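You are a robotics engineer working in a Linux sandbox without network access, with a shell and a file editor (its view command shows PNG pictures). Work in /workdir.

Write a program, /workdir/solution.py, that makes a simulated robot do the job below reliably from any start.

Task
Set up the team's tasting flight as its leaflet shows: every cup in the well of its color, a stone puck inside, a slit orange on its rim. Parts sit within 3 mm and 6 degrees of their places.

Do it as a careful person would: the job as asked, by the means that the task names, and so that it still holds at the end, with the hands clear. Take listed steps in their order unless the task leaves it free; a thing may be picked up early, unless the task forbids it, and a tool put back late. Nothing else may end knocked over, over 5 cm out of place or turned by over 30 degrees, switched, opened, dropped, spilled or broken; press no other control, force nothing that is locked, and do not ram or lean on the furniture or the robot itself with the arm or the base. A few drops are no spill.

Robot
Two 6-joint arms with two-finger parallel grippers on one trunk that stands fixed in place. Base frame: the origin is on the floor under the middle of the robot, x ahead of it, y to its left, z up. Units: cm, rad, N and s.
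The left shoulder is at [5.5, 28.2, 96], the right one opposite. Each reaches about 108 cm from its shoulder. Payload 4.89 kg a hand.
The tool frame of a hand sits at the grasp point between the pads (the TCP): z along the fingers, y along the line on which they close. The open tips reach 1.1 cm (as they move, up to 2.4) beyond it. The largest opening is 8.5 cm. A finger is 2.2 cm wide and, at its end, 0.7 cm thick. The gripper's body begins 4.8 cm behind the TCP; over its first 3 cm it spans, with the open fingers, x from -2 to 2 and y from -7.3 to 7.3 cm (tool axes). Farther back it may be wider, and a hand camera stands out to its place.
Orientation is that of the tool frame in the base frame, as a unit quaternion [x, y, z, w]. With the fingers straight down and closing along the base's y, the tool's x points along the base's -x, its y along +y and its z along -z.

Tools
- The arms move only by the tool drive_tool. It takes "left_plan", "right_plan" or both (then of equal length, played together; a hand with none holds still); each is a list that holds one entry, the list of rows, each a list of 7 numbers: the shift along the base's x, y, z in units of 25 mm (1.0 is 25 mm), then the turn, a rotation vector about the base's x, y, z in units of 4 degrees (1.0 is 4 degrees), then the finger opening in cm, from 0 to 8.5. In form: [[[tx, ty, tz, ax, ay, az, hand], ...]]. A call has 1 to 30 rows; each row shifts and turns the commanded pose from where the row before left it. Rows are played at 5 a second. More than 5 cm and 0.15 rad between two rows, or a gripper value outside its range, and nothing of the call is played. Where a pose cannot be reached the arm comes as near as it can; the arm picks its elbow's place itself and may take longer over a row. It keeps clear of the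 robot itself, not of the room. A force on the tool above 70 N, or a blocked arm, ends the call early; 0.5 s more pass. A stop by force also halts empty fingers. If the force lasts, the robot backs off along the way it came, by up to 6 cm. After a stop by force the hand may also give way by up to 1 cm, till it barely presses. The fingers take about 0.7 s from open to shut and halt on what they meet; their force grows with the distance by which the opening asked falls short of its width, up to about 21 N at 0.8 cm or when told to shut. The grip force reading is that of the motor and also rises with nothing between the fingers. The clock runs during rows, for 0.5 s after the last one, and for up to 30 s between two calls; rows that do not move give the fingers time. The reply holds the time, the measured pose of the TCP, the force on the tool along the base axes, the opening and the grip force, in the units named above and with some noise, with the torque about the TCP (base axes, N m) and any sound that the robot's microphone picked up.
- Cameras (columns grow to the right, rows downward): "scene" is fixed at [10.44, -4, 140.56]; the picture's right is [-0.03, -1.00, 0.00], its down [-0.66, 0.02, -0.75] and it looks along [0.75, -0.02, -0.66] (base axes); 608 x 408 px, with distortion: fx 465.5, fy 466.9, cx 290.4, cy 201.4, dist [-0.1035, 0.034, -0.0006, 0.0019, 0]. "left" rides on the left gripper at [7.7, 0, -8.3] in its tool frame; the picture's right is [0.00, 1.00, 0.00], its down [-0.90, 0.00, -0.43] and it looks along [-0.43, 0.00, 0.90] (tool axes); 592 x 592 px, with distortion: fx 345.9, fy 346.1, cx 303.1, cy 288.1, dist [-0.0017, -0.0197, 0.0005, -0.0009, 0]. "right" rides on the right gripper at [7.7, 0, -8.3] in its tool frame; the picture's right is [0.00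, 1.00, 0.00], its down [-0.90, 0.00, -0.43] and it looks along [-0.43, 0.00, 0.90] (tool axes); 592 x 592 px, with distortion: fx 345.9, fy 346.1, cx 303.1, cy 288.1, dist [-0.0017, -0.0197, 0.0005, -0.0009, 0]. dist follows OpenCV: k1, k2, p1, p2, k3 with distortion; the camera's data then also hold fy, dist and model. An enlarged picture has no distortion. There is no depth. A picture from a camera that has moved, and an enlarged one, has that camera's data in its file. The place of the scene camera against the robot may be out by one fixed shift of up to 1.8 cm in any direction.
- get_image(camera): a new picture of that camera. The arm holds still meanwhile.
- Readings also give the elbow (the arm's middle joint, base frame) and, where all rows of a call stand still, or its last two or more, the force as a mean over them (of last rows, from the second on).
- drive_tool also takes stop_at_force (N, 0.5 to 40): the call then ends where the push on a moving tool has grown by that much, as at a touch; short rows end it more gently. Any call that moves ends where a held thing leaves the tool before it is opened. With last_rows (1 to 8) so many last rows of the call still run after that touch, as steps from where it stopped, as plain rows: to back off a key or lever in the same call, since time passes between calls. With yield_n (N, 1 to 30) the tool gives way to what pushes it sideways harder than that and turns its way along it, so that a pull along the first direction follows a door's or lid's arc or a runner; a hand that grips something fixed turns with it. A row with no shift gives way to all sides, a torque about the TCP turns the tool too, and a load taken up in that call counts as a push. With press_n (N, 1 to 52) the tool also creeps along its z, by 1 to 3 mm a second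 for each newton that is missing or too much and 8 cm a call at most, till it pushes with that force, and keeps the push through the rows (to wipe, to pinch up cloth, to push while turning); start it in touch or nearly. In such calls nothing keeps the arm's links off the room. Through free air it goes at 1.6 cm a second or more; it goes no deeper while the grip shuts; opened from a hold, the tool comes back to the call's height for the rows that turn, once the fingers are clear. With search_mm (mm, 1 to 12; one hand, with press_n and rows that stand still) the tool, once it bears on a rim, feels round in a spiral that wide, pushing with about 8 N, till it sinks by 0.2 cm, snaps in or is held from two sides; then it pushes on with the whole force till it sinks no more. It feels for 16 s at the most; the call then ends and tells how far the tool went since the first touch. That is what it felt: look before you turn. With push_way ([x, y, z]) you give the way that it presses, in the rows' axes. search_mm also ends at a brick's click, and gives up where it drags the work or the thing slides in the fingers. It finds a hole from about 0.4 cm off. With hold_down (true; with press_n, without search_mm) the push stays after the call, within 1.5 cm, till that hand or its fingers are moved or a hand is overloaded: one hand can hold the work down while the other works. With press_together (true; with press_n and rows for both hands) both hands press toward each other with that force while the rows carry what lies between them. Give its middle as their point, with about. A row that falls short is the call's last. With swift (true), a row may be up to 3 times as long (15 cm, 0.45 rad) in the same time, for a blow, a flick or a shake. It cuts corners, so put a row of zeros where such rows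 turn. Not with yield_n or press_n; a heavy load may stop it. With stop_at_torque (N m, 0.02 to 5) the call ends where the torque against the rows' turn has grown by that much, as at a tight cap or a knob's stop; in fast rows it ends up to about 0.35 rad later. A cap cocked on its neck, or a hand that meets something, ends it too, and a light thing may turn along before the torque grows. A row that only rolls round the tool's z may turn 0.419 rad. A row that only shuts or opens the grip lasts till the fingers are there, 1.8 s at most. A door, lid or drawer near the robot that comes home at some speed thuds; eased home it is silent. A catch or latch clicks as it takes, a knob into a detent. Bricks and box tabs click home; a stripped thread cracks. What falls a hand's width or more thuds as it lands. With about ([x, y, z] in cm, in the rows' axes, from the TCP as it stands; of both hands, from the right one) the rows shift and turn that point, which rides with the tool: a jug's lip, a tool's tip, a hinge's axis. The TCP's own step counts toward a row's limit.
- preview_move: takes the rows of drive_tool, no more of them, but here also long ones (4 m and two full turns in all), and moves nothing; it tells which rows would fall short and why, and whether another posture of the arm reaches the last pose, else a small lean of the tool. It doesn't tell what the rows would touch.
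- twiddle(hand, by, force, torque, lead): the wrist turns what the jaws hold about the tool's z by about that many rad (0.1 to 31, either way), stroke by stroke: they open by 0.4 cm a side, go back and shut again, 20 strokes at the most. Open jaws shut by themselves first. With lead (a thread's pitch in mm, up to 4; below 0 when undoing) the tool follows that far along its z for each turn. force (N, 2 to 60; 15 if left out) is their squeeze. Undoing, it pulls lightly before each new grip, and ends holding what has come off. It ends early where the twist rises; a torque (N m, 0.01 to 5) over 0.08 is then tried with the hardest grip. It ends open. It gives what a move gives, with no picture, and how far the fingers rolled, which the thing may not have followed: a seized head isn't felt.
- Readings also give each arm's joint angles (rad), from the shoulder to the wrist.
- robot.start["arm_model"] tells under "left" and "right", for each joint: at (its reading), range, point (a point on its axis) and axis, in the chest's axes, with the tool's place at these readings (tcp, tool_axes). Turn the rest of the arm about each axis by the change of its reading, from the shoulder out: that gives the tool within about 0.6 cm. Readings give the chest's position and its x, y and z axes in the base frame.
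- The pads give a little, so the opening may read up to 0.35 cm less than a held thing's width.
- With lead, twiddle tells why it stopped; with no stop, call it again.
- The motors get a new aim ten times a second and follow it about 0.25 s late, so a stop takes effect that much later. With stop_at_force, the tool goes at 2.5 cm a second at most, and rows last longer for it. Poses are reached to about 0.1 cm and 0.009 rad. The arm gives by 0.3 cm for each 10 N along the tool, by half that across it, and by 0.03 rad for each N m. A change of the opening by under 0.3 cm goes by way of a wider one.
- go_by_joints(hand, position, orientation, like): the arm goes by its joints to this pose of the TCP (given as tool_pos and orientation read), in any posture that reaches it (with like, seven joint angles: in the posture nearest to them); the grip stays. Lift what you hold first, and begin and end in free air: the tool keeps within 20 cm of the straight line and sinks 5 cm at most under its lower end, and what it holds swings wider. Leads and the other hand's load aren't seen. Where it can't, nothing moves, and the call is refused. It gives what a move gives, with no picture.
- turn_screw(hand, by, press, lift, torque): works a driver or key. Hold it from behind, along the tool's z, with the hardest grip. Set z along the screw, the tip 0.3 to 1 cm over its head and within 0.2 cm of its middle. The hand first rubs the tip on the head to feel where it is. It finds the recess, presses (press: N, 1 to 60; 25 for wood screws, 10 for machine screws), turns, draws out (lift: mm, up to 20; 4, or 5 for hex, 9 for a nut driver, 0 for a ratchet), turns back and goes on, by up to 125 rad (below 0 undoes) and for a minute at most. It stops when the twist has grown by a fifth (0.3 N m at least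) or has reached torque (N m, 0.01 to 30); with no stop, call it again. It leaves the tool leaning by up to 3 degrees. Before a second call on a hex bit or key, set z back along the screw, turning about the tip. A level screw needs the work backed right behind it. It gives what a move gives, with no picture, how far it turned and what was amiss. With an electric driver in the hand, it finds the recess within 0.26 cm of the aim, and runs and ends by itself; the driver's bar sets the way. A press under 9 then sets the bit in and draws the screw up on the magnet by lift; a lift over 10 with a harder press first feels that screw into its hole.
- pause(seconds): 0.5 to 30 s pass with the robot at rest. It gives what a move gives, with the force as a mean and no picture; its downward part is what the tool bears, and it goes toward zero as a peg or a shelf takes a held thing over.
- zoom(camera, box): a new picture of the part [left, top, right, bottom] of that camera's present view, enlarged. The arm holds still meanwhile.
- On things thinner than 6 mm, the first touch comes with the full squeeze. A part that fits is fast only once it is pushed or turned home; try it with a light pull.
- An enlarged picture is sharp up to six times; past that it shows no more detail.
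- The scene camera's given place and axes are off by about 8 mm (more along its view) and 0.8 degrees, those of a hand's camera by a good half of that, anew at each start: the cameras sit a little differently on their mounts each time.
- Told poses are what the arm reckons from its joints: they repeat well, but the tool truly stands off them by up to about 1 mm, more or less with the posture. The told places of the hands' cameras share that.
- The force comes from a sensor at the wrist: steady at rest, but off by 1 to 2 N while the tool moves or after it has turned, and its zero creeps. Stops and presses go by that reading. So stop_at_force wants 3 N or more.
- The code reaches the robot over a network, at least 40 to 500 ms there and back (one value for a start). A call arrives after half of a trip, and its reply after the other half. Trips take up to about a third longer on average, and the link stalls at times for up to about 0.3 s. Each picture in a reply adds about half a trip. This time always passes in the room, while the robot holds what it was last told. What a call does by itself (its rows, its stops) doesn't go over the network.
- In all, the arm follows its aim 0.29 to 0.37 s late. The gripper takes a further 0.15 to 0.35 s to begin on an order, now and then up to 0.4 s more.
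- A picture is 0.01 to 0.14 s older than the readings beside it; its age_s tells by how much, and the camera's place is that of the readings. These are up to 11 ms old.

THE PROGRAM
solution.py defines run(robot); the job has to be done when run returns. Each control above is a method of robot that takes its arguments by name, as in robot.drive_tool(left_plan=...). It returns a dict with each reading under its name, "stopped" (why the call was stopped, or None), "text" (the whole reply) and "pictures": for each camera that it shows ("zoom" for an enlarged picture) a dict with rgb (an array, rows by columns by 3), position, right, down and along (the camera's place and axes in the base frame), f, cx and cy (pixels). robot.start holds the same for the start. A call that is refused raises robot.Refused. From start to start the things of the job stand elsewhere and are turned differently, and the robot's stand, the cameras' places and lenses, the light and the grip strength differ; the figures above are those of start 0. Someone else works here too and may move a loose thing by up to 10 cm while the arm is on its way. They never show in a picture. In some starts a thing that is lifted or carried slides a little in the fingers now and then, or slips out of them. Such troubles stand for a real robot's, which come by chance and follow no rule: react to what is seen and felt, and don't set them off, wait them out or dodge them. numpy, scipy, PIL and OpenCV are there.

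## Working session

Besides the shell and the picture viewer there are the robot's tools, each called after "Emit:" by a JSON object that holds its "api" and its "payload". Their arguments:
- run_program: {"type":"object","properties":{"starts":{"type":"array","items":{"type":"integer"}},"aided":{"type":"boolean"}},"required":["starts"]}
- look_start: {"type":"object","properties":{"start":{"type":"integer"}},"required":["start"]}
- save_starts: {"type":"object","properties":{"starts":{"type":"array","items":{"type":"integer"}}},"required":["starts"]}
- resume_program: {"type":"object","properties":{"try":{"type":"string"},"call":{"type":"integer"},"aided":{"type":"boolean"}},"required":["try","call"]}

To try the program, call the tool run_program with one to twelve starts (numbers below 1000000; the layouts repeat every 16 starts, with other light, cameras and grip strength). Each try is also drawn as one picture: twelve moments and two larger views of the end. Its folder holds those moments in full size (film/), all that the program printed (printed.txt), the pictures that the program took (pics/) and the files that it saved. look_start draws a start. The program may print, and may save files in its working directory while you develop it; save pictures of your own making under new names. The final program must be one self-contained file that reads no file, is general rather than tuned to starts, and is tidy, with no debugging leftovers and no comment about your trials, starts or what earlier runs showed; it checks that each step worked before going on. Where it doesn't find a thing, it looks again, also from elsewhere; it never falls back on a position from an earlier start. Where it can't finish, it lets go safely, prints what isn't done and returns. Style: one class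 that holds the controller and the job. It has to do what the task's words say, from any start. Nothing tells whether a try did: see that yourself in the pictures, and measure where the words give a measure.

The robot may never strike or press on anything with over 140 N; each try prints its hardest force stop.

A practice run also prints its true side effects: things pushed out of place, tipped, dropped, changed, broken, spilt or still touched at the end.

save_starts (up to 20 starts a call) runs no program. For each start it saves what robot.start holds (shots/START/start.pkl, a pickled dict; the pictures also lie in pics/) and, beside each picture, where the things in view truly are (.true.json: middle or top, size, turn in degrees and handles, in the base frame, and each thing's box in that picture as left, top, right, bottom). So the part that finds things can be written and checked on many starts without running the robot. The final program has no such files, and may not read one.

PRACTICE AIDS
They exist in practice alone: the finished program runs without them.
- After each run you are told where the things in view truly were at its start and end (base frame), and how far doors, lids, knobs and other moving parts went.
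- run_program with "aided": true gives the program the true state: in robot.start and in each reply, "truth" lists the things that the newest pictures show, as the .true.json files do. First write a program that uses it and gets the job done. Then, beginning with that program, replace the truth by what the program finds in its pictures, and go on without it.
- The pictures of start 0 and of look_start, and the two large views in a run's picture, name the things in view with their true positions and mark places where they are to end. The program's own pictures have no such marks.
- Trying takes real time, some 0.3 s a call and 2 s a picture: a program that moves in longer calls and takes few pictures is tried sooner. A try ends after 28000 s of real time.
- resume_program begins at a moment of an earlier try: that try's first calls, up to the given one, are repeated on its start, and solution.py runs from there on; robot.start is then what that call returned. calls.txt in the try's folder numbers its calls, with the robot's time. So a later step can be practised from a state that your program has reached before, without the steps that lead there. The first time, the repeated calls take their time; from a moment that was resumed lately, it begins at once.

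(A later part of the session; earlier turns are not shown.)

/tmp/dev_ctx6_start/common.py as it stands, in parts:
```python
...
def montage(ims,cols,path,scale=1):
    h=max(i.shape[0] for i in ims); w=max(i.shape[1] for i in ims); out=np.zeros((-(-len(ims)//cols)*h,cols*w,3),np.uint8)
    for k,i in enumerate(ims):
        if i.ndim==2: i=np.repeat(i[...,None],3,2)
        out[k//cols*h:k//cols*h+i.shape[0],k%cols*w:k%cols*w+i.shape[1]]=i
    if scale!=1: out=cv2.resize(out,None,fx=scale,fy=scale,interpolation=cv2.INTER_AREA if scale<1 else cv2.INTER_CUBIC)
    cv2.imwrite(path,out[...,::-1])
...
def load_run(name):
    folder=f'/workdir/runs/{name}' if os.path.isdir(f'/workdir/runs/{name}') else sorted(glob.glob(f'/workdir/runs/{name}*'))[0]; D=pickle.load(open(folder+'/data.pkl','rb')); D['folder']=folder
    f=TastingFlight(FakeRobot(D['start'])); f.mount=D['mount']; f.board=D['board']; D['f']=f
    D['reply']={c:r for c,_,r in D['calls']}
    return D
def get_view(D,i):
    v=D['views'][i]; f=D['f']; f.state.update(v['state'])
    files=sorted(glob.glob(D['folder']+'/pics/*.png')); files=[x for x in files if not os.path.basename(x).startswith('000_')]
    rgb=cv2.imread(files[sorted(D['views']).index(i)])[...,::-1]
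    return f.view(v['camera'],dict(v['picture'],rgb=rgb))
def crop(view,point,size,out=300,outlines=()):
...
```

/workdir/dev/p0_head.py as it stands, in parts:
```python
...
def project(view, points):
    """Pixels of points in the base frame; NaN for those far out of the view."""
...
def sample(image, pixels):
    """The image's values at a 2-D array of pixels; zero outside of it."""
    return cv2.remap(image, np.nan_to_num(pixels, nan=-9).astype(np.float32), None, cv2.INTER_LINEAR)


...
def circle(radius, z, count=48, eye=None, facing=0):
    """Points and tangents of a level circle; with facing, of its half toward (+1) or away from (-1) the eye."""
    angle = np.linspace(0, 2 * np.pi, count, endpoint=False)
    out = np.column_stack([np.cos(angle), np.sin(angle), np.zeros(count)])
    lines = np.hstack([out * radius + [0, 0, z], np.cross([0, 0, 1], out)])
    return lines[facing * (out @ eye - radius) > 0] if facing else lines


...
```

Emit:
{"api": "run_program", "payload": {"starts": [112,113,114,115,116,117,118,119,120,121], "aided": true}}

```text
start 112: the program ran to its end; ended at 802 s after 388 calls; force stops 0; side effects: none; picture: runs/027_start112/film.png
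truly, at the start (base frame, cm): red tasting cup middle [88.8, -3.8, 76.8], turned -42.0 degrees; chilling stone puck middle [50.0, -3.5, 74.8], turned 171.0 degrees; orange half-wheel middle [75.4, -32.5, 75.9], turned 46.0 degrees; yellow tasting cup middle [77.2, 21.5, 76.8], turned 43.0 degrees; chilling stone puck middle [53.2, -11.0, 74.8], turned 16.0 degrees; orange half-wheel middle [78.6, -35.6, 75.9], turned 46.0 degrees; green tasting cup middle [96.3, -9.1, 76.8], turned -104.0 degrees; chilling stone puck middle [71.4, -27.6, 74.8], turned 117.0 degrees; orange half-wheel middle [81.7, -38.7, 75.9], turned 46.0 degrees; pink tasting cup middle [77.1, 9.5, 76.8], turned 103.0 degrees; chilling stone puck middle [61.6, -18.7, 74.8], turned -47.0 degrees; orange half-wheel middle [84.8, -41.7, 75.9], turned 46.0 degrees; blue tasting cup middle [81.9, 1.4, 76.8], turned -39.0 degrees; chilling stone puck middle [68.8, -16.4, 74.8], turned -161.0 degrees; orange half-wheel middle [88.0, -44.8, 75.9], turned 46.0 degrees; hockey stick serving board middle [77.7, -9.7, 74.9], turned -45.0 degrees
truly, at the end (base frame, cm): red tasting cup middle [62.4, 1.3, 77.7], turned -23.0 degrees; chilling stone puck middle [62.4, 1.3, 77.1], turned -177.0 degrees; orange half-wheel middle [64.8, 1.8, 80.3], turned 10.0 degrees; yellow tasting cup middle [68.3, -4.7, 77.7], turned 23.0 degrees; chilling stone puck middle [80.3, -16.5, 77.1], turned 1.0 degrees; orange half-wheel middle [82.6, -16.0, 80.3], turned 10.0 degrees; green tasting cup middle [74.3, -10.5, 77.7], turned -105.0 degrees; chilling stone puck middle [74.4, -10.5, 77.1], turned 134.0 degrees; orange half-wheel middle [88.6, -22.0, 80.3], turned 10.0 degrees; pink tasting cup middle [80.3, -16.5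, 77.7], turned 83.0 degrees; chilling stone puck middle [68.3, -4.8, 77.1], turned -35.0 degrees; orange half-wheel middle [70.8, -4.3, 80.3], turned 10.0 degrees; blue tasting cup middle [86.2, -22.5, 77.7], turned -49.0 degrees; chilling stone puck middle [86.3, -22.4, 77.1], turned -171.0 degrees; orange half-wheel middle [76.8, -10.1, 80.3], turned 10.0 degrees
the cup is not where it should be; looking again
the right hand did not arrive (the held thing left the tool); looking again
the right hand did not arrive (the held thing left the tool); looking again
The tasting flight is set up.
calls 388 time 802.0

start 113: the program ran to its end; ended at 5128 s after 1628 calls; force stops 0; side effects: none; picture: runs/027_start113/film.png
truly, at the start (base frame, cm): red tasting cup middle [96.5, 2.3, 76.8], turned -131.0 degrees; chilling stone puck middle [66.2, -4.3, 74.8], turned -71.0 degrees; orange half-wheel middle [81.7, -24.3, 75.9], turned 52.0 degrees; yellow tasting cup middle [77.9, 22.0, 76.8], turned -65.0 degrees; chilling stone puck middle [57.2, 5.7, 74.8], turned 47.0 degrees; orange half-wheel middle [85.2, -27.0, 75.9], turned 52.0 degrees; green tasting cup middle [103.4, -2.1, 76.8], turned -27.0 degrees; chilling stone puck middle [64.3, -11.2, 74.8], turned -14.0 degrees; orange half-wheel middle [88.7, -29.7, 75.9], turned 52.0 degrees; pink tasting cup middle [86.2, 15.2, 76.8], turned -49.0 degrees; chilling stone puck middle [50.2, 8.9, 74.8], turned 72.0 degrees; orange half-wheel middle [92.2, -32.3, 75.9], turned 52.0 degrees; blue tasting cup middle [91.1, 8.9, 76.8], turned -23.0 degrees; chilling stone puck middle [73.2, -11.9, 74.8], turned 96.0 degrees; orange half-wheel middle [95.6, -35.0, 75.9], turned 52.0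 degrees
truly, at the end (base frame, cm): red tasting cup middle [69.5, 8.3, 77.7], turned -131.0 degrees; chilling stone puck middle [69.5, 8.3, 77.1], turned -56.0 degrees; orange half-wheel middle [83.2, -23.6, 75.5], turned 52.0 degrees; yellow tasting cup middle [75.4, 2.3, 77.7], turned -75.0 degrees; chilling stone puck middle [87.3, -9.4, 77.1], turned 23.0 degrees; orange half-wheel middle [85.2, -27.0, 75.9], turned 52.0 degrees; green tasting cup middle [81.3, -3.5, 77.7], turned -17.0 degrees; chilling stone puck middle [75.5, 2.4, 77.1], turned -14.0 degrees; orange half-wheel middle [77.8, 2.9, 80.3], turned 10.0 degrees; pink tasting cup middle [87.3, -9.5, 77.7], turned -59.0 degrees; chilling stone puck middle [81.4, -3.5, 77.1], turned 60.0 degrees; orange half-wheel middle [83.8, -3.0, 80.3], turned 10.0 degrees; blue tasting cup middle [93.3, -15.5, 77.7], turned -36.0 degrees; chilling stone puck middle [92.8, -15.0, 77.1], turned 74.0 degrees; orange half-wheel middle [93.5, -15.9, 79.7], turned -59.0 degrees
the right hand did not arrive (stopped in row 6 (right hand): the held thing left the tool; the commanded pose is now the measured one); looking again
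the right hand did not arrive (the held thing left the tool); looking again
the right hand did not arrive (the held thing left the tool); looking again
the puck does not come to the middle of its cup; looking again
the puck does not come to the middle of its cup; looking again
the puck does not come to the middle of its cup; looking again
the puck does not come to the middle of its cup; looking again
the puck does not come to the middle of its cup; looking again
the puck does not come to the middle of its cup; looking again
the puck does not come to the middle of its cup; looking again
the puck does not come to the middle of its cup; looking again
the puck does not come to the middle of its cup; looking again
the puck does not come to the middle of its cup; looking again
the puck does not come to the middle of its cup; looking again
Not done: the orange of the red well is not in its place; the orange of the pink well is not in its place; the orange of the blue well is not in its place; the puck of the blue well is not flat in the middle of its cup; the finished flight was not checked
calls 1628 time 5127.8

start 114: the program ran to its end; ended at 890 s after 384 calls; force stops 0; side effects: none; picture: runs/027_start114/film.png
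truly, at the start (base frame, cm): red tasting cup middle [86.4, -8.2, 76.8], turned -26.0 degrees; chilling stone puck middle [38.6, -0.1, 74.8], turned 51.0 degrees; orange half-wheel middle [69.0, -30.1, 75.9], turned 39.0 degrees; yellow tasting cup middle [65.5, 16.2, 76.8], turned 12.0 degrees; chilling stone puck middle [40.9, 7.7, 74.8], turned 85.0 degrees; orange half-wheel middle [71.8, -33.5, 75.9], turned 39.0 degrees; green tasting cup middle [98.5, -19.4, 76.8], turned 48.0 degrees; chilling stone puck middle [64.6, -24.4, 74.8], turned 150.0 degrees; orange half-wheel middle [74.5, -36.9, 75.9], turned 39.0 degrees; pink tasting cup middle [74.1, 7.0, 76.8], turned -139.0 degrees; chilling stone puck middle [46.5, -12.5, 74.8], turned 97.0 degrees; orange half-wheel middle [77.3, -40.4, 75.9], turned 39.0 degrees; blue tasting cup middle [80.4, -0.5, 76.8], turned -43.0 degrees; chilling stone puck middle [56.2, -12.4, 74.8], turned 81.0 degrees; orange half-wheel middle [80.1, -43.8, 75.9], turned 39.0 degrees; garnish rest middle [74.5, -36.9, 74.6], turned -51.0 degrees
truly, at the end (base frame, cm): red tasting cup middle [58.9, -2.4, 77.7], turned -15.0 degrees; chilling stone puck middle [64.7, -8.3, 77.1], turned 31.0 degrees; orange half-wheel middle [71.4, -18.3, 77.2], turned 24.0 degrees; yellow tasting cup middle [64.7, -8.2, 77.7], turned -8.0 degrees; chilling stone puck middle [58.9, -2.4, 77.1], turned 89.0 degrees; orange half-wheel middle [71.3, -25.8, 75.1], turned 70.0 degrees; green tasting cup middle [70.7, -14.1, 77.7], turned 57.0 degrees; chilling stone puck middle [70.8, -14.0, 77.1], turned 156.0 degrees; orange half-wheel middle [85.1, -25.6, 80.3], turned 10.0 degrees; pink tasting cup middle [76.6, -20.1, 77.7], turned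 -160.0 degrees; chilling stone puck middle [82.7, -26.0, 77.1], turned 82.0 degrees; orange half-wheel middle [79.1, -19.7, 80.3], turned 10.0 degrees; blue tasting cup middle [82.7, -26.0, 77.7], turned -63.0 degrees; chilling stone puck middle [76.7, -20.1, 77.1], turned 61.0 degrees; orange half-wheel middle [73.1, -13.7, 80.3], turned 10.0 degrees
the right hand did not arrive (the held thing left the tool); looking again
the right hand did not arrive (the held thing left the tool); looking again
no orange is found within reach; looking again
no orange is found within reach; looking again
Not done: the orange of the red well is not in its place; the orange of the yellow well is not in its place
calls 384 time 889.9

start 115: the program ran to its end; ended at 1136 s after 441 calls; force stops 0; side effects: none; picture: runs/027_start115/film.png
truly, at the start (base frame, cm): red tasting cup middle [78.6, -14.1, 76.8], turned 7.0 degrees; chilling stone puck middle [71.1, -4.3, 74.8], turned 28.0 degrees; orange half-wheel middle [84.2, -21.5, 75.9], turned 47.0 degrees; yellow tasting cup middle [78.5, 25.3, 76.8], turned 71.0 degrees; chilling stone puck middle [63.2, 1.7, 74.8], turned -112.0 degrees; orange half-wheel middle [87.4, -24.5, 75.9], turned 47.0 degrees; green tasting cup middle [102.6, -1.1, 76.8], turned -104.0 degrees; chilling stone puck middle [55.6, 7.7, 74.8], turned 92.0 degrees; orange half-wheel middle [90.6, -27.5, 75.9], turned 47.0 degrees; pink tasting cup middle [85.2, 15.5, 76.8], turned -96.0 degrees; chilling stone puck middle [72.9, -9.9, 74.8], turned 41.0 degrees; orange half-wheel middle [93.8, -30.5, 75.9], turned 47.0 degrees; blue tasting cup middle [92.8, 8.0, 76.8], turned -67.0 degrees; chilling stone puck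 middle [72.9, -18.0, 74.8], turned -140.0 degrees; orange half-wheel middle [96.9, -33.6, 75.9], turned 47.0 degrees; garnish rest middle [90.6, -27.5, 74.6], turned -43.0 degrees
truly, at the end (base frame, cm): red tasting cup middle [69.5, 8.3, 77.7], turned 27.0 degrees; chilling stone puck middle [93.3, -15.4, 77.1], turned 19.0 degrees; orange half-wheel middle [71.8, 8.8, 80.3], turned 10.0 degrees; yellow tasting cup middle [75.4, 2.5, 77.7], turned 51.0 degrees; chilling stone puck middle [69.4, 8.3, 77.1], turned -123.0 degrees; orange half-wheel middle [87.0, -14.6, 77.2], turned 5.0 degrees; green tasting cup middle [81.4, -3.6, 77.7], turned -94.0 degrees; chilling stone puck middle [87.4, -9.4, 77.1], turned 68.0 degrees; orange half-wheel middle [77.9, 3.0, 80.3], turned 11.0 degrees; pink tasting cup middle [87.3, -9.4, 77.7], turned -106.0 degrees; chilling stone puck middle [75.5, 2.6, 77.1], turned 56.0 degrees; orange half-wheel middle [83.8, -3.1, 80.3], turned 10.0 degrees; blue tasting cup middle [93.3, -15.4, 77.7], turned -74.0 degrees; chilling stone puck middle [81.4, -3.6, 77.1], turned -128.0 degrees; orange half-wheel middle [89.6, -8.9, 80.3], turned 11.0 degrees
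the cup is not where it should be; looking again
the right hand did not arrive (the held thing left the tool); looking again
the right hand did not arrive (the held thing left the tool); looking again
no orange is found within reach; looking again
no orange is found within reach; looking again
Not done: the orange of the blue well is not in its place
calls 441 time 1135.7

start 116: the program ran to its end; ended at 704 s after 340 calls; force stops 0; side effects: none; picture: runs/027_start116/film.png
truly, at the start (base frame, cm): red tasting cup middle [83.7, -4.3, 76.8], turned 13.0 degrees; chilling stone puck middle [48.5, 17.4, 74.8], turned -43.0 degrees; orange half-wheel middle [70.5, -32.2, 75.9], turned 52.0 degrees; yellow tasting cup middle [36.9, 0.5, 76.8], turned -56.0 degrees; chilling stone puck middle [61.6, 19.7, 74.8], turned -30.0 degrees; orange half-wheel middle [74.0, -34.9, 75.9], turned 52.0 degrees; green tasting cup middle [95.5, -16.4, 76.8], turned -106.0 degrees; chilling stone puck middle [62.9, -18.7, 74.8], turned 148.0 degrees; orange half-wheel middle [77.4, -37.7, 75.9], turned 52.0 degrees; pink tasting cup middle [50.9, -15.3, 76.8], turned -127.0 degrees; chilling stone puck middle [56.6, -20.5, 74.8], turned -61.0 degrees; orange half-wheel middle [80.9, -40.4, 75.9], turned 52.0 degrees; blue tasting cup middle [74.7, 7.8, 76.8], turned 17.0 degrees; chilling stone puck middle [67.1, -24.0, 74.8], turned 29.0 degrees; orange half-wheel middle [84.4, -43.1, 75.9], turned 52.0 degrees; garnish rest middle [77.4, -37.7, 74.6], turned -38.0 degrees
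truly, at the end (base frame, cm): red tasting cup middle [58.9, -2.3, 77.7], turned 23.0 degrees; chilling stone puck middle [70.8, -14.0, 77.1], turned -66.0 degrees; orange half-wheel middle [85.1, -25.5, 80.3], turned 10.0 degrees; yellow tasting cup middle [64.8, -8.2, 77.7], turned -46.0 degrees; chilling stone puck middle [58.8, -2.2, 77.1], turned -49.0 degrees; orange half-wheel middle [75.4, -24.2, 76.1], turned 32.0 degrees; green tasting cup middle [70.7, -14.1, 77.7], turned -106.0 degrees; chilling stone puck middle [82.8, -25.9, 77.1], turned 130.0 degrees; orange half-wheel middle [67.2, -7.7, 80.3], turned 10.0 degrees; pink tasting cup middle [76.6, -20.0, 77.7], turned -138.0 degrees; chilling stone puck middle [64.9, -8.1, 77.1], turned -54.0 degrees; orange half-wheel middle [79.1, -19.6, 80.3], turned 10.0 degrees; blue tasting cup middle [82.6, -26.0, 77.7], turned -3.0 degrees; chilling stone puck middle [76.7, -20.0, 77.1], turned 25.0 degrees; orange half-wheel middle [73.1, -13.6, 80.3], turned 10.0 degrees
the right hand did not arrive (the held thing left the tool); looking again
no orange is found within reach; looking again
no orange is found within reach; looking again
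Not done: the orange of the red well is not in its place
calls 340 time 704.0

start 117: the program ran to its end; ended at 1048 s after 475 calls; force stops 0; side effects: none; picture: runs/027_start117/film.png
truly, at the start (base frame, cm): red tasting cup middle [80.6, 2.0, 76.8], turned -26.0 degrees; chilling stone puck middle [45.5, 5.6, 74.8], turned -66.0 degrees; orange half-wheel middle [77.6, -30.7, 75.9], turned 50.0 degrees; yellow tasting cup middle [48.5, 0.0, 76.8], turned -46.0 degrees; chilling stone puck middle [49.3, -9.4, 74.8], turned -131.0 degrees; orange half-wheel middle [81.0, -33.5, 75.9], turned 50.0 degrees; green tasting cup middle [91.7, -6.4, 76.8], turned -130.0 degrees; chilling stone puck middle [60.1, -22.4, 74.8], turned 57.0 degrees; orange half-wheel middle [84.4, -36.4, 75.9], turned 50.0 degrees; pink tasting cup middle [66.3, 21.5, 76.8], turned 128.0 degrees; chilling stone puck middle [72.6, -21.6, 74.8], turned 101.0 degrees; orange half-wheel middle [87.7, -39.2, 75.9], turned 50.0 degrees; blue tasting cup middle [58.6, -11.7, 76.8], turned -165.0 degrees; chilling stone puck middle [68.5, -17.2, 74.8], turned -84.0 degrees; orange half-wheel middle [91.1, -42.0, 75.9], turned 50.0 degrees; hockey stick serving board middle [77.7, -9.7, 74.9], turned -45.0 degrees
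truly, at the end (base frame, cm): red tasting cup middle [62.4, 1.2, 77.7], turned -37.0 degrees; chilling stone puck middle [80.4, -16.5, 77.1], turned -96.0 degrees; orange half-wheel middle [82.0, -27.9, 75.0], turned -19.0 degrees; yellow tasting cup middle [68.3, -4.7, 77.7], turned -35.0 degrees; chilling stone puck middle [86.1, -22.4, 77.1], turned -142.0 degrees; orange half-wheel middle [70.8, -4.2, 80.3], turned 11.0 degrees; green tasting cup middle [74.2, -10.6, 77.7], turned -130.0 degrees; chilling stone puck middle [62.4, 1.3, 77.1], turned 78.0 degrees; orange half-wheel middle [82.6, -16.0, 80.3], turned 11.0 degrees; pink tasting cup middle [80.3, -16.5, 77.7], turned 99.0 degrees; chilling stone puck middle [74.3, -10.6, 77.1], turned 111.0 degrees; orange half-wheel middle [76.7, -10.2, 80.3], turned 11.0 degrees; blue tasting cup middle [86.1, -22.5, 77.7], turned -175.0 degrees; chilling stone puck middle [68.4, -4.6, 77.1], turned -66.0 degrees; orange half-wheel middle [75.4, -2.2, 74.3], turned 149.0 degrees
the cup is not where it should be; looking again
the puck did not come up; looking again
the right hand did not arrive (the held thing left the tool); looking again
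the right hand did not arrive (the held thing left the tool); looking again
no orange is found within reach; looking again
no orange is found within reach; looking again
Not done: the orange of the red well is not in its place; the orange of the blue well is not in its place
calls 475 time 1047.7

start 118: the program ran to its end; ended at 973 s after 412 calls; force stops 0; side effects: none; picture: runs/027_start118/film.png
truly, at the start (base frame, cm): red tasting cup middle [85.0, -6.5, 76.8], turned -23.0 degrees; chilling stone puck middle [53.8, -13.5, 74.8], turned -162.0 degrees; orange half-wheel middle [75.1, -33.3, 75.9], turned 45.0 degrees; yellow tasting cup middle [39.6, 8.8, 76.8], turned 6.0 degrees; chilling stone puck middle [47.0, -3.0, 74.8], turned 178.0 degrees; orange half-wheel middle [78.2, -36.5, 75.9], turned 45.0 degrees; green tasting cup middle [92.7, -12.9, 76.8], turned -32.0 degrees; chilling stone puck middle [71.4, 9.6, 74.8], turned 60.0 degrees; orange half-wheel middle [81.3, -39.6, 75.9], turned 45.0 degrees; pink tasting cup middle [80.1, 3.3, 76.8], turned -78.0 degrees; chilling stone puck middle [72.0, -40.5, 74.8], turned 177.0 degrees; orange half-wheel middle [84.4, -42.7, 75.9], turned 45.0 degrees; blue tasting cup middle [66.9, -27.1, 76.8], turned -47.0 degrees; chilling stone puck middle [51.9, -7.6, 74.8], turned -130.0 degrees; orange half-wheel middle [87.5, -45.9, 75.9], turned 45.0 degrees; garnish rest middle [81.3, -39.6, 74.6], turned -45.0 degrees
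truly, at the end (base frame, cm): red tasting cup middle [58.9, -2.3, 77.7], turned -13.0 degrees; chilling stone puck middle [58.9, -2.2, 77.1], turned -159.0 degrees; orange half-wheel middle [79.2, -19.6, 80.3], turned 10.0 degrees; yellow tasting cup middle [64.8, -8.2, 77.7], turned 6.0 degrees; chilling stone puck middle [76.7, -20.0, 77.1], turned 155.0 degrees; orange half-wheel middle [71.7, -30.5, 75.1], turned 139.0 degrees; green tasting cup middle [70.7, -14.1, 77.7], turned -32.0 degrees; chilling stone puck middle [64.9, -8.1, 77.1], turned 59.0 degrees; orange half-wheel middle [61.3, -1.7, 80.3], turned 10.0 degrees; pink tasting cup middle [76.7, -20.1, 77.7], turned -88.0 degrees; chilling stone puck middle [82.7, -26.1, 77.1], turned -173.0 degrees; orange half-wheel middle [67.2, -7.7, 80.3], turned 10.0 degrees; blue tasting cup middle [82.6, -26.0, 77.7], turned -47.0 degrees; chilling stone puck middle [70.7, -14.0, 77.1], turned -131.0 degrees; orange half-wheel middle [85.0, -25.5, 80.3], turned 10.0 degrees
the right hand did not arrive (the held thing left the tool); looking again
the right hand did not arrive (the held thing left the tool); looking again
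no orange is found within reach; looking again
no orange is found within reach; looking again
Not done: the orange of the green well is not in its place
calls 412 time 972.6

start 119: the program ran to its end; ended at 2596 s after 841 calls; force stops 0; side effects: none; picture: runs/027_start119/film.png
truly, at the start (base frame, cm): red tasting cup middle [90.5, -2.5, 76.8], turned 128.0 degrees; chilling stone puck middle [52.9, 20.6, 74.8], turned 19.0 degrees; orange half-wheel middle [80.2, -31.5, 75.9], turned 44.0 degrees; yellow tasting cup middle [50.7, -0.6, 76.8], turned -22.0 degrees; chilling stone puck middle [50.1, 15.6, 74.8], turned -146.0 degrees; orange half-wheel middle [83.3, -34.6, 75.9], turned 44.0 degrees; green tasting cup middle [97.2, -5.9, 76.8], turned 48.0 degrees; chilling stone puck middle [64.9, -14.0, 74.8], turned -76.0 degrees; orange half-wheel middle [86.3, -37.8, 75.9], turned 44.0 degrees; pink tasting cup middle [76.0, 9.4, 76.8], turned -59.0 degrees; chilling stone puck middle [45.5, 5.9, 74.8], turned -6.0 degrees; orange half-wheel middle [89.4, -41.0, 75.9], turned 44.0 degrees; blue tasting cup middle [84.5, 5.0, 76.8], turned 19.0 degrees; chilling stone puck middle [69.5, -19.0, 74.8], turned -171.0 degrees; orange half-wheel middle [92.4, -44.1, 75.9], turned 44.0 degrees; hockey stick serving board middle [77.7, -9.7, 74.9], turned -45.0 degrees
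truly, at the end (base frame, cm): red tasting cup middle [62.4, 1.3, 77.7], turned 129.0 degrees; chilling stone puck middle [68.5, -4.7, 77.1], turned 1.0 degrees; orange half-wheel middle [70.8, -4.3, 80.3], turned -170.0 degrees; yellow tasting cup middle [68.4, -4.7, 77.7], turned -21.0 degrees; chilling stone puck middle [74.5, -10.5, 77.1], turned -164.0 degrees; orange half-wheel middle [76.7, -10.1, 80.3], turned 10.0 degrees; green tasting cup middle [74.3, -10.6, 77.7], turned 48.0 degrees; chilling stone puck middle [86.1, -22.5, 77.1], turned -84.0 degrees; orange half-wheel middle [86.3, -21.8, 79.4], turned -27.0 degrees; pink tasting cup middle [80.1, -16.5, 77.7], turned -79.0 degrees; chilling stone puck middle [62.6, 1.3, 77.1], turned -17.0 degrees; orange half-wheel middle [82.6, -16.0, 80.3], turned 10.0 degrees; blue tasting cup middle [86.1, -22.6, 77.7], turned -1.0 degrees; chilling stone puck middle [80.3, -16.4, 77.1], turned 176.0 degrees; orange half-wheel middle [64.8, 1.8, 80.3], turned -170.0 degrees
the right hand did not arrive (the held thing left the tool); looking again
the right hand did not arrive (the held thing left the tool); looking again
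the orange did not go onto the rim; looking again
no puck is found within reach; looking again
no puck is found within reach; looking again
Not done: the puck of the blue well is not in its place; the orange of the blue well is not in its place
calls 841 time 2595.9

start 120: the program ran to its end; ended at 2108 s after 747 calls; force stops 0; side effects: none; picture: runs/027_start120/film.png
truly, at the start (base frame, cm): red tasting cup middle [88.6, -6.0, 76.8], turned -17.0 degrees; chilling stone puck middle [45.9, -6.3, 74.8], turned -24.0 degrees; orange half-wheel middle [77.6, -29.7, 75.9], turned 44.0 degrees; yellow tasting cup middle [67.4, -17.9, 76.8], turned -24.0 degrees; chilling stone puck middle [74.4, 27.5, 74.8], turned -174.0 degrees; orange half-wheel middle [80.7, -32.8, 75.9], turned 44.0 degrees; green tasting cup middle [104.0, -18.4, 76.8], turned 136.0 degrees; chilling stone puck middle [45.2, 7.3, 74.8], turned -116.0 degrees; orange half-wheel middle [83.8, -36.0, 75.9], turned 44.0 degrees; pink tasting cup middle [75.6, 7.7, 76.8], turned -44.0 degrees; chilling stone puck middle [56.5, -11.9, 74.8], turned 115.0 degrees; orange half-wheel middle [86.8, -39.2, 75.9], turned 44.0 degrees; blue tasting cup middle [84.5, 1.5, 76.8], turned -53.0 degrees; chilling stone puck middle [62.8, -23.4, 74.8], turned 123.0 degrees; orange half-wheel middle [89.9, -42.3, 75.9], turned 44.0 degrees; garnish rest middle [83.8, -36.0, 74.6], turned -46.0 degrees
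truly, at the end (base frame, cm): red tasting cup middle [62.4, 1.2, 77.7], turned -7.0 degrees; chilling stone puck middle [68.4, -4.6, 77.1], turned -25.0 degrees; orange half-wheel middle [88.3, -14.6, 74.3], turned 8.0 degrees; yellow tasting cup middle [68.3, -4.7, 77.7], turned -14.0 degrees; chilling stone puck middle [74.4, 27.5, 74.8], turned -174.0 degrees; orange half-wheel middle [82.7, -16.2, 80.3], turned 10.0 degrees; green tasting cup middle [113.2, -15.1, 76.6], turned 103.0 degrees; chilling stone puck middle [80.3, -16.6, 77.1], turned -143.0 degrees; orange half-wheel middle [64.9, 1.6, 80.3], turned 10.0 degrees; pink tasting cup middle [80.2, -16.6, 77.7], turned -55.0 degrees; chilling stone puck middle [62.4, 1.2, 77.1], turned 129.0 degrees; orange half-wheel middle [70.8, -4.3, 80.3], turned 10.0 degrees; blue tasting cup middle [86.1, -22.6, 77.7], turned -73.0 degrees; chilling stone puck middle [86.0, -22.6, 77.1], turned 124.0 degrees; orange half-wheel middle [88.5, -22.1, 80.3], turned 10.0 degrees
the right hand did not arrive (stopped in row 7 (right hand): the held thing left the tool; the commanded pose is now the measured one); looking again
the hand met something over the cup; looking again
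no cup is found within reach; looking again
no cup is found within reach; looking again
the right hand did not arrive (the held thing left the tool); looking again
the right hand did not arrive (the held thing left the tool); looking again
no orange is found within reach; looking again
no orange is found within reach; looking again
Not done: the cup of the green well is not in its place; the puck of the green well is not in its place; the orange of the green well is not in its place; the orange of the pink well is not in its place
calls 747 time 2108.4

start 121: the program ran to its end; ended at 981 s after 442 calls; force stops 0; side effects: none; picture: runs/027_start121/film.png
truly, at the start (base frame, cm): red tasting cup middle [86.9, -10.1, 76.8], turned -52.0 degrees; chilling stone puck middle [73.1, 10.3, 74.8], turned 153.0 degrees; orange half-wheel middle [71.0, -32.2, 75.9], turned 47.0 degrees; yellow tasting cup middle [68.8, 18.7, 76.8], turned 60.0 degrees; chilling stone puck middle [66.0, -28.3, 74.8], turned -136.0 degrees; orange half-wheel middle [74.2, -35.2, 75.9], turned 47.0 degrees; green tasting cup middle [96.6, -17.3, 76.8], turned -64.0 degrees; chilling stone puck middle [40.6, -2.6, 74.8], turned 37.0 degrees; orange half-wheel middle [77.4, -38.2, 75.9], turned 47.0 degrees; pink tasting cup middle [71.4, 2.1, 76.8], turned -45.0 degrees; chilling stone puck middle [52.0, -8.3, 74.8], turned -34.0 degrees; orange half-wheel middle [80.7, -41.2, 75.9], turned 47.0 degrees; blue tasting cup middle [80.7, -1.8, 76.8], turned -60.0 degrees; chilling stone puck middle [56.0, -12.4, 74.8], turned -30.0 degrees; orange half-wheel middle [83.9, -44.2, 75.9], turned 47.0 degrees; hockey stick serving board middle [74.2, -13.2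, 74.9], turned -45.0 degrees
truly, at the end (base frame, cm): red tasting cup middle [58.9, -2.2, 77.7], turned -32.0 degrees; chilling stone puck middle [64.8, -8.2, 77.1], turned 143.0 degrees; orange half-wheel middle [67.1, -7.7, 80.3], turned 14.0 degrees; yellow tasting cup middle [64.7, -8.2, 77.7], turned 40.0 degrees; chilling stone puck middle [82.7, -25.9, 77.1], turned -127.0 degrees; orange half-wheel middle [85.0, -25.5, 80.3], turned 10.0 degrees; green tasting cup middle [70.7, -14.2, 77.7], turned -64.0 degrees; chilling stone puck middle [58.9, -2.2, 77.1], turned 52.0 degrees; orange half-wheel middle [61.4, -1.8, 80.3], turned 10.0 degrees; pink tasting cup middle [76.6, -20.0, 77.7], turned -66.0 degrees; chilling stone puck middle [70.8, -14.1, 77.1], turned -51.0 degrees; orange half-wheel middle [73.1, -13.8, 80.3], turned 10.0 degrees; blue tasting cup middle [82.6, -25.9, 77.7], turned -81.0 degrees; chilling stone puck middle [76.7, -20.0, 77.1], turned -48.0 degrees; orange half-wheel middle [79.1, -19.5, 80.3], turned 10.0 degrees
the right hand did not arrive (the held thing left the tool); looking again
the right hand did not arrive (the held thing left the tool); looking again
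The tasting flight is set up.
calls 442 time 980.5
```

```bash
cd /workdir/dev
for s in 114 115 116 117 118 120; do echo == $s; grep "^ODD .\|fallen" ../runs/027_start$s/trace.txt | tail -2 | sed 's/array(//g; s/  */ /g' | cut -c1-260; done; grep -h "fingers 0.3" ../runs/027*/trace.txt | awk '{print $4,$6}' | sort -k2 -n | awk 'NR%7==1' | tr '\n' ';'
```

```text
== 114
 fallen [ 76.21 -17.59 74. ] [(0.86, 'slice', [ 70.13, -25.25, 75.27, 164.01, 99.69])), (0.84, 'slice', [ 70.2 , -25.24, 75.01, 160.42, 82.4 ])), (0.77, 'orange', [ 71.44, -18.31, 75.8 , 24.16, 0. ])), (0.65, 'slice', [ 70.84, -13.89, 80.8 , 44.2 , 113.23])), 
ODD b[ 8.6 -7.8 1.1] y70.0 t101
== 115
 fallen [ 94.16 -19.89 74. ] [(0.86, 'orange', [ 87.06, -14.6 , 75.8 , 5.38, 0. ])), (0.68, 'slice', [ 93.31, -15.13, 75.55, 56.52, 90. ])), (0.63, 'slice', [ 88.59, -17.02, 75.55, 224.81, 90. ])), (0.62, 'orange', [ 87.29, -14.57, 75.8 , -1.72, 12.71])), (0.6
 fallen [ 93.74 -22.77 74. ] [(0.88, 'orange', [ 87.07, -14.58, 75.8 , 5.45, 0. ])), (0.67, 'slice', [ 93.39, -15.14, 75.55, 50.89, 90. ])), (0.61, 'slice', [ 89.33, -17.76, 75.55, 224.52, 90. ])), (0.61, 'orange', [ 87.19, -14.18, 75.52, 173.95, -10.52])), (0
== 116
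 fallen [ 79.86 -21.22 74. ] [(0.89, 'slice', [ 76.07, -25.27, 76.15, 302.28, 90. ])), (0.75, 'slice', [ 70.49, -14.02, 75.55, 57.64, 90. ])), (0.63, 'slice', [ 82.56, -25.86, 76.15, 0.78, 90. ])), (0.59, 'slice', [ 75.5 , -22.33, 76.15, 309.97, 90. ])), (0.54
ODD b[10.46 -3.83 2.1 ] y32.0 t90
== 117
 fallen [ 87.25 -22.66 74. ] [(0.91, 'slice', [ 74.71, -3.42, 74.35, 239.3 , 90. ])), (0.73, 'slice', [ 82.42, -26.67, 74.87, 71.79, 84.58])), (0.7, 'slice', [ 74.42, -10.58, 75.55, 274.66, 90. ])), (0.67, 'slice', [ 86.24, -22.48, 75.55, 110.02, 90. ])), (0.6
ODD b[17.58 -6.84 1. ] y-19.0 t108; b[-5.15 6.85 0.3 ] y149.0 t90
== 118
 fallen [ 71.65 -34.04 74. ] [(0.85, 'slice', [ 70.98, -31.51, 75.01, 236.01, 89.58])), (0.54, 'orange', [ 75.08, -33.24, 74.5 , 44.34, 0. ])), (0.53, 'slice', [ 78.21, -27.74, 75.35, 224.78, 96.35])), (0.52, 'slice', [ 71. , -31.66, 74.35, 175.42, 90. ])), (0
ODD b[ 12.24 -10.92 1.1 ] y139.0 t91
== 120
 fallen [72.21 -0.06 74. ] [(0.91, 'slice', [ 88.44, -15.81, 74.35, 278.67, 90. ])), (0.67, 'slice', [68.06, -4.73, 76.15, 49.98, 90. ])), (0.6, 'slice', [ 68.1 , -4.9 , 75.55, 303.48, 90. ])), (0.53, 'slice', [ 62.67, 2.37, 76.75, 100.38, 75.31])), (0.52, 'sl
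ODD b[12.66 7.12 0.3 ] y8.0 t90
0.67 8.8;0.68 11.1;0.67 11.9;0.67 20.0;0.64 23.4;0.64 29.9;0.59 35.5;0.6 38.0;0.61 40.0;
```

```bash
cd /workdir/dev; grep -n "STOP\|TROUBLE\|^take cup\|SLIDE" ../runs/027_start120/trace.txt | sed 's/the force on the tool changed by as much as was asked; the c//; s/  */ /g' | cut -c1-170 | sed -n 1,14p
cat > t68.py <<'E'
from common import *
D=load_run('027_start120'); last=None
for c in sorted(D['truth']):
    for t in D['truth'][c]:
        if 'green' in t['name'] and (t['centre'],t['tilt'])!=last: last=(t['centre'],t['tilt']); print(c,last,t['yaw'])
ims=[]
for name in ('027_start113','027_start119'):
    D=load_run(name); T=[t for c in sorted(D['truth'])[-60:] for t in D['truth'][c] if 'orange' in t['name'] and 79<t['centre'][2]<80][-1]; print(T)
    V=[]
    for i in sorted(D['views'])[::-1][:70]:
        if D['views'][i]['camera']=='scene': continue
        v=get_view(D,i); p=np.array(T['centre'])
        if np.linalg.norm(v.position-p)<32 and sample(v.clear,project(v,p+circle(2,0,8)[:,:3])[None]).mean()>.9 and all(np.linalg.norm(v.position-w.position)>7 for w in V): V.append(v)
        if len(V)==3: break
    ims+=[crop(v,p,10,260) for v in V]+[np.zeros((260,260,3),np.uint8)]*(3-len(V))
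montage(ims,3,'/tmp/m.png')
E
python3 t68.py
```

```text
25:take cup call 24 t43 right lean -30 cost 1.8 [103.96 -18.25 74. 200. -0. ] -> [ 74.28 -10.63 74.9 210. -0. ]
29: call 32 STOP the held thing left the tool; the commanded pose is now the [ 87.44 -16.46 88.1 -155.43 -30.87] F[-0.7 0. 1.2] gap 4.03
30: TROUBLE the right hand did not arrive (stopped in row 7 (right hand): the held thing left the tool; the commanded pose is now the measured one)
72:take cup call 65 t126 right lean 10 cost 0.5 [ 88.56 -5.99 74. 350. 0. ] -> [62.4 1.26 74.9 0. 0. ]
78: call 78 STOP [62.36 1.23 79.32 0.02 9.87] F[ 0.7 -0.1 0.2] gap 5.16
82:take cup call 81 t162 right lean 10 cost 0.4 [84.48 1.51 74. 20. 0. ] -> [ 86.18 -22.48 74.9 0. 0. ]
88: call 93 STOP [ 86.15 -22.51 79.79 -0.11 10.33] F[-1.4 0.2 1.3] gap 5.19
92: call 97 STOP [ 86.08 -22.5 79.23 -0.12 9.98] F[-0.7 0.2 0.8] gap 5.19
96:take cup call 100 t198 right lean -0 cost 0.0 [ 67.44 -17.87 74. 0. 0. ] -> [68.34 -4.68 74.9 10. 0. ]
98: call 104 STOP [ 67.37 -17.78 80.6 -0.23 0. ] F[-1.3 1. 1.8] gap 8.53
99: TROUBLE the hand met something over the cup
143:take cup call 140 t275 right lean -0 cost 0.0 [ 68.43 -23.93 74. 0. 0. ] -> [68.38 -4.7 74.9 10. 0. ]
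149: call 153 STOP [68.32 -4.64 79.24 10.21 0.1 ] F[0.7 0.3 0.7] gap 5.16
153:take cup call 156 t312 right lean -0 cost 0.1 [ 75.62 7.65 74. 350. 0. ] -> [ 80.24 -16.6 74.9 340. 0. ]
3 ([104.0, -18.4, 76.8], 0) 136.0
36 ([113.2, -15.1, 76.6], 90) 103.0
{'name': 'orange half-wheel', 'centre': [93.5, -15.9, 79.7], 'size': [5.4, 0.7, 2.7], 'yaw': -59.0, 'tilt': 95, 'foot_top_z': [77.7, 81.7]}
{'name': 'orange half-wheel', 'centre': [86.3, -21.8, 79.4], 'size': [5.4, 0.7, 2.7], 'yaw': -27.0, 'tilt': 90, 'foot_top_z': [77.5, 81.3]}
```

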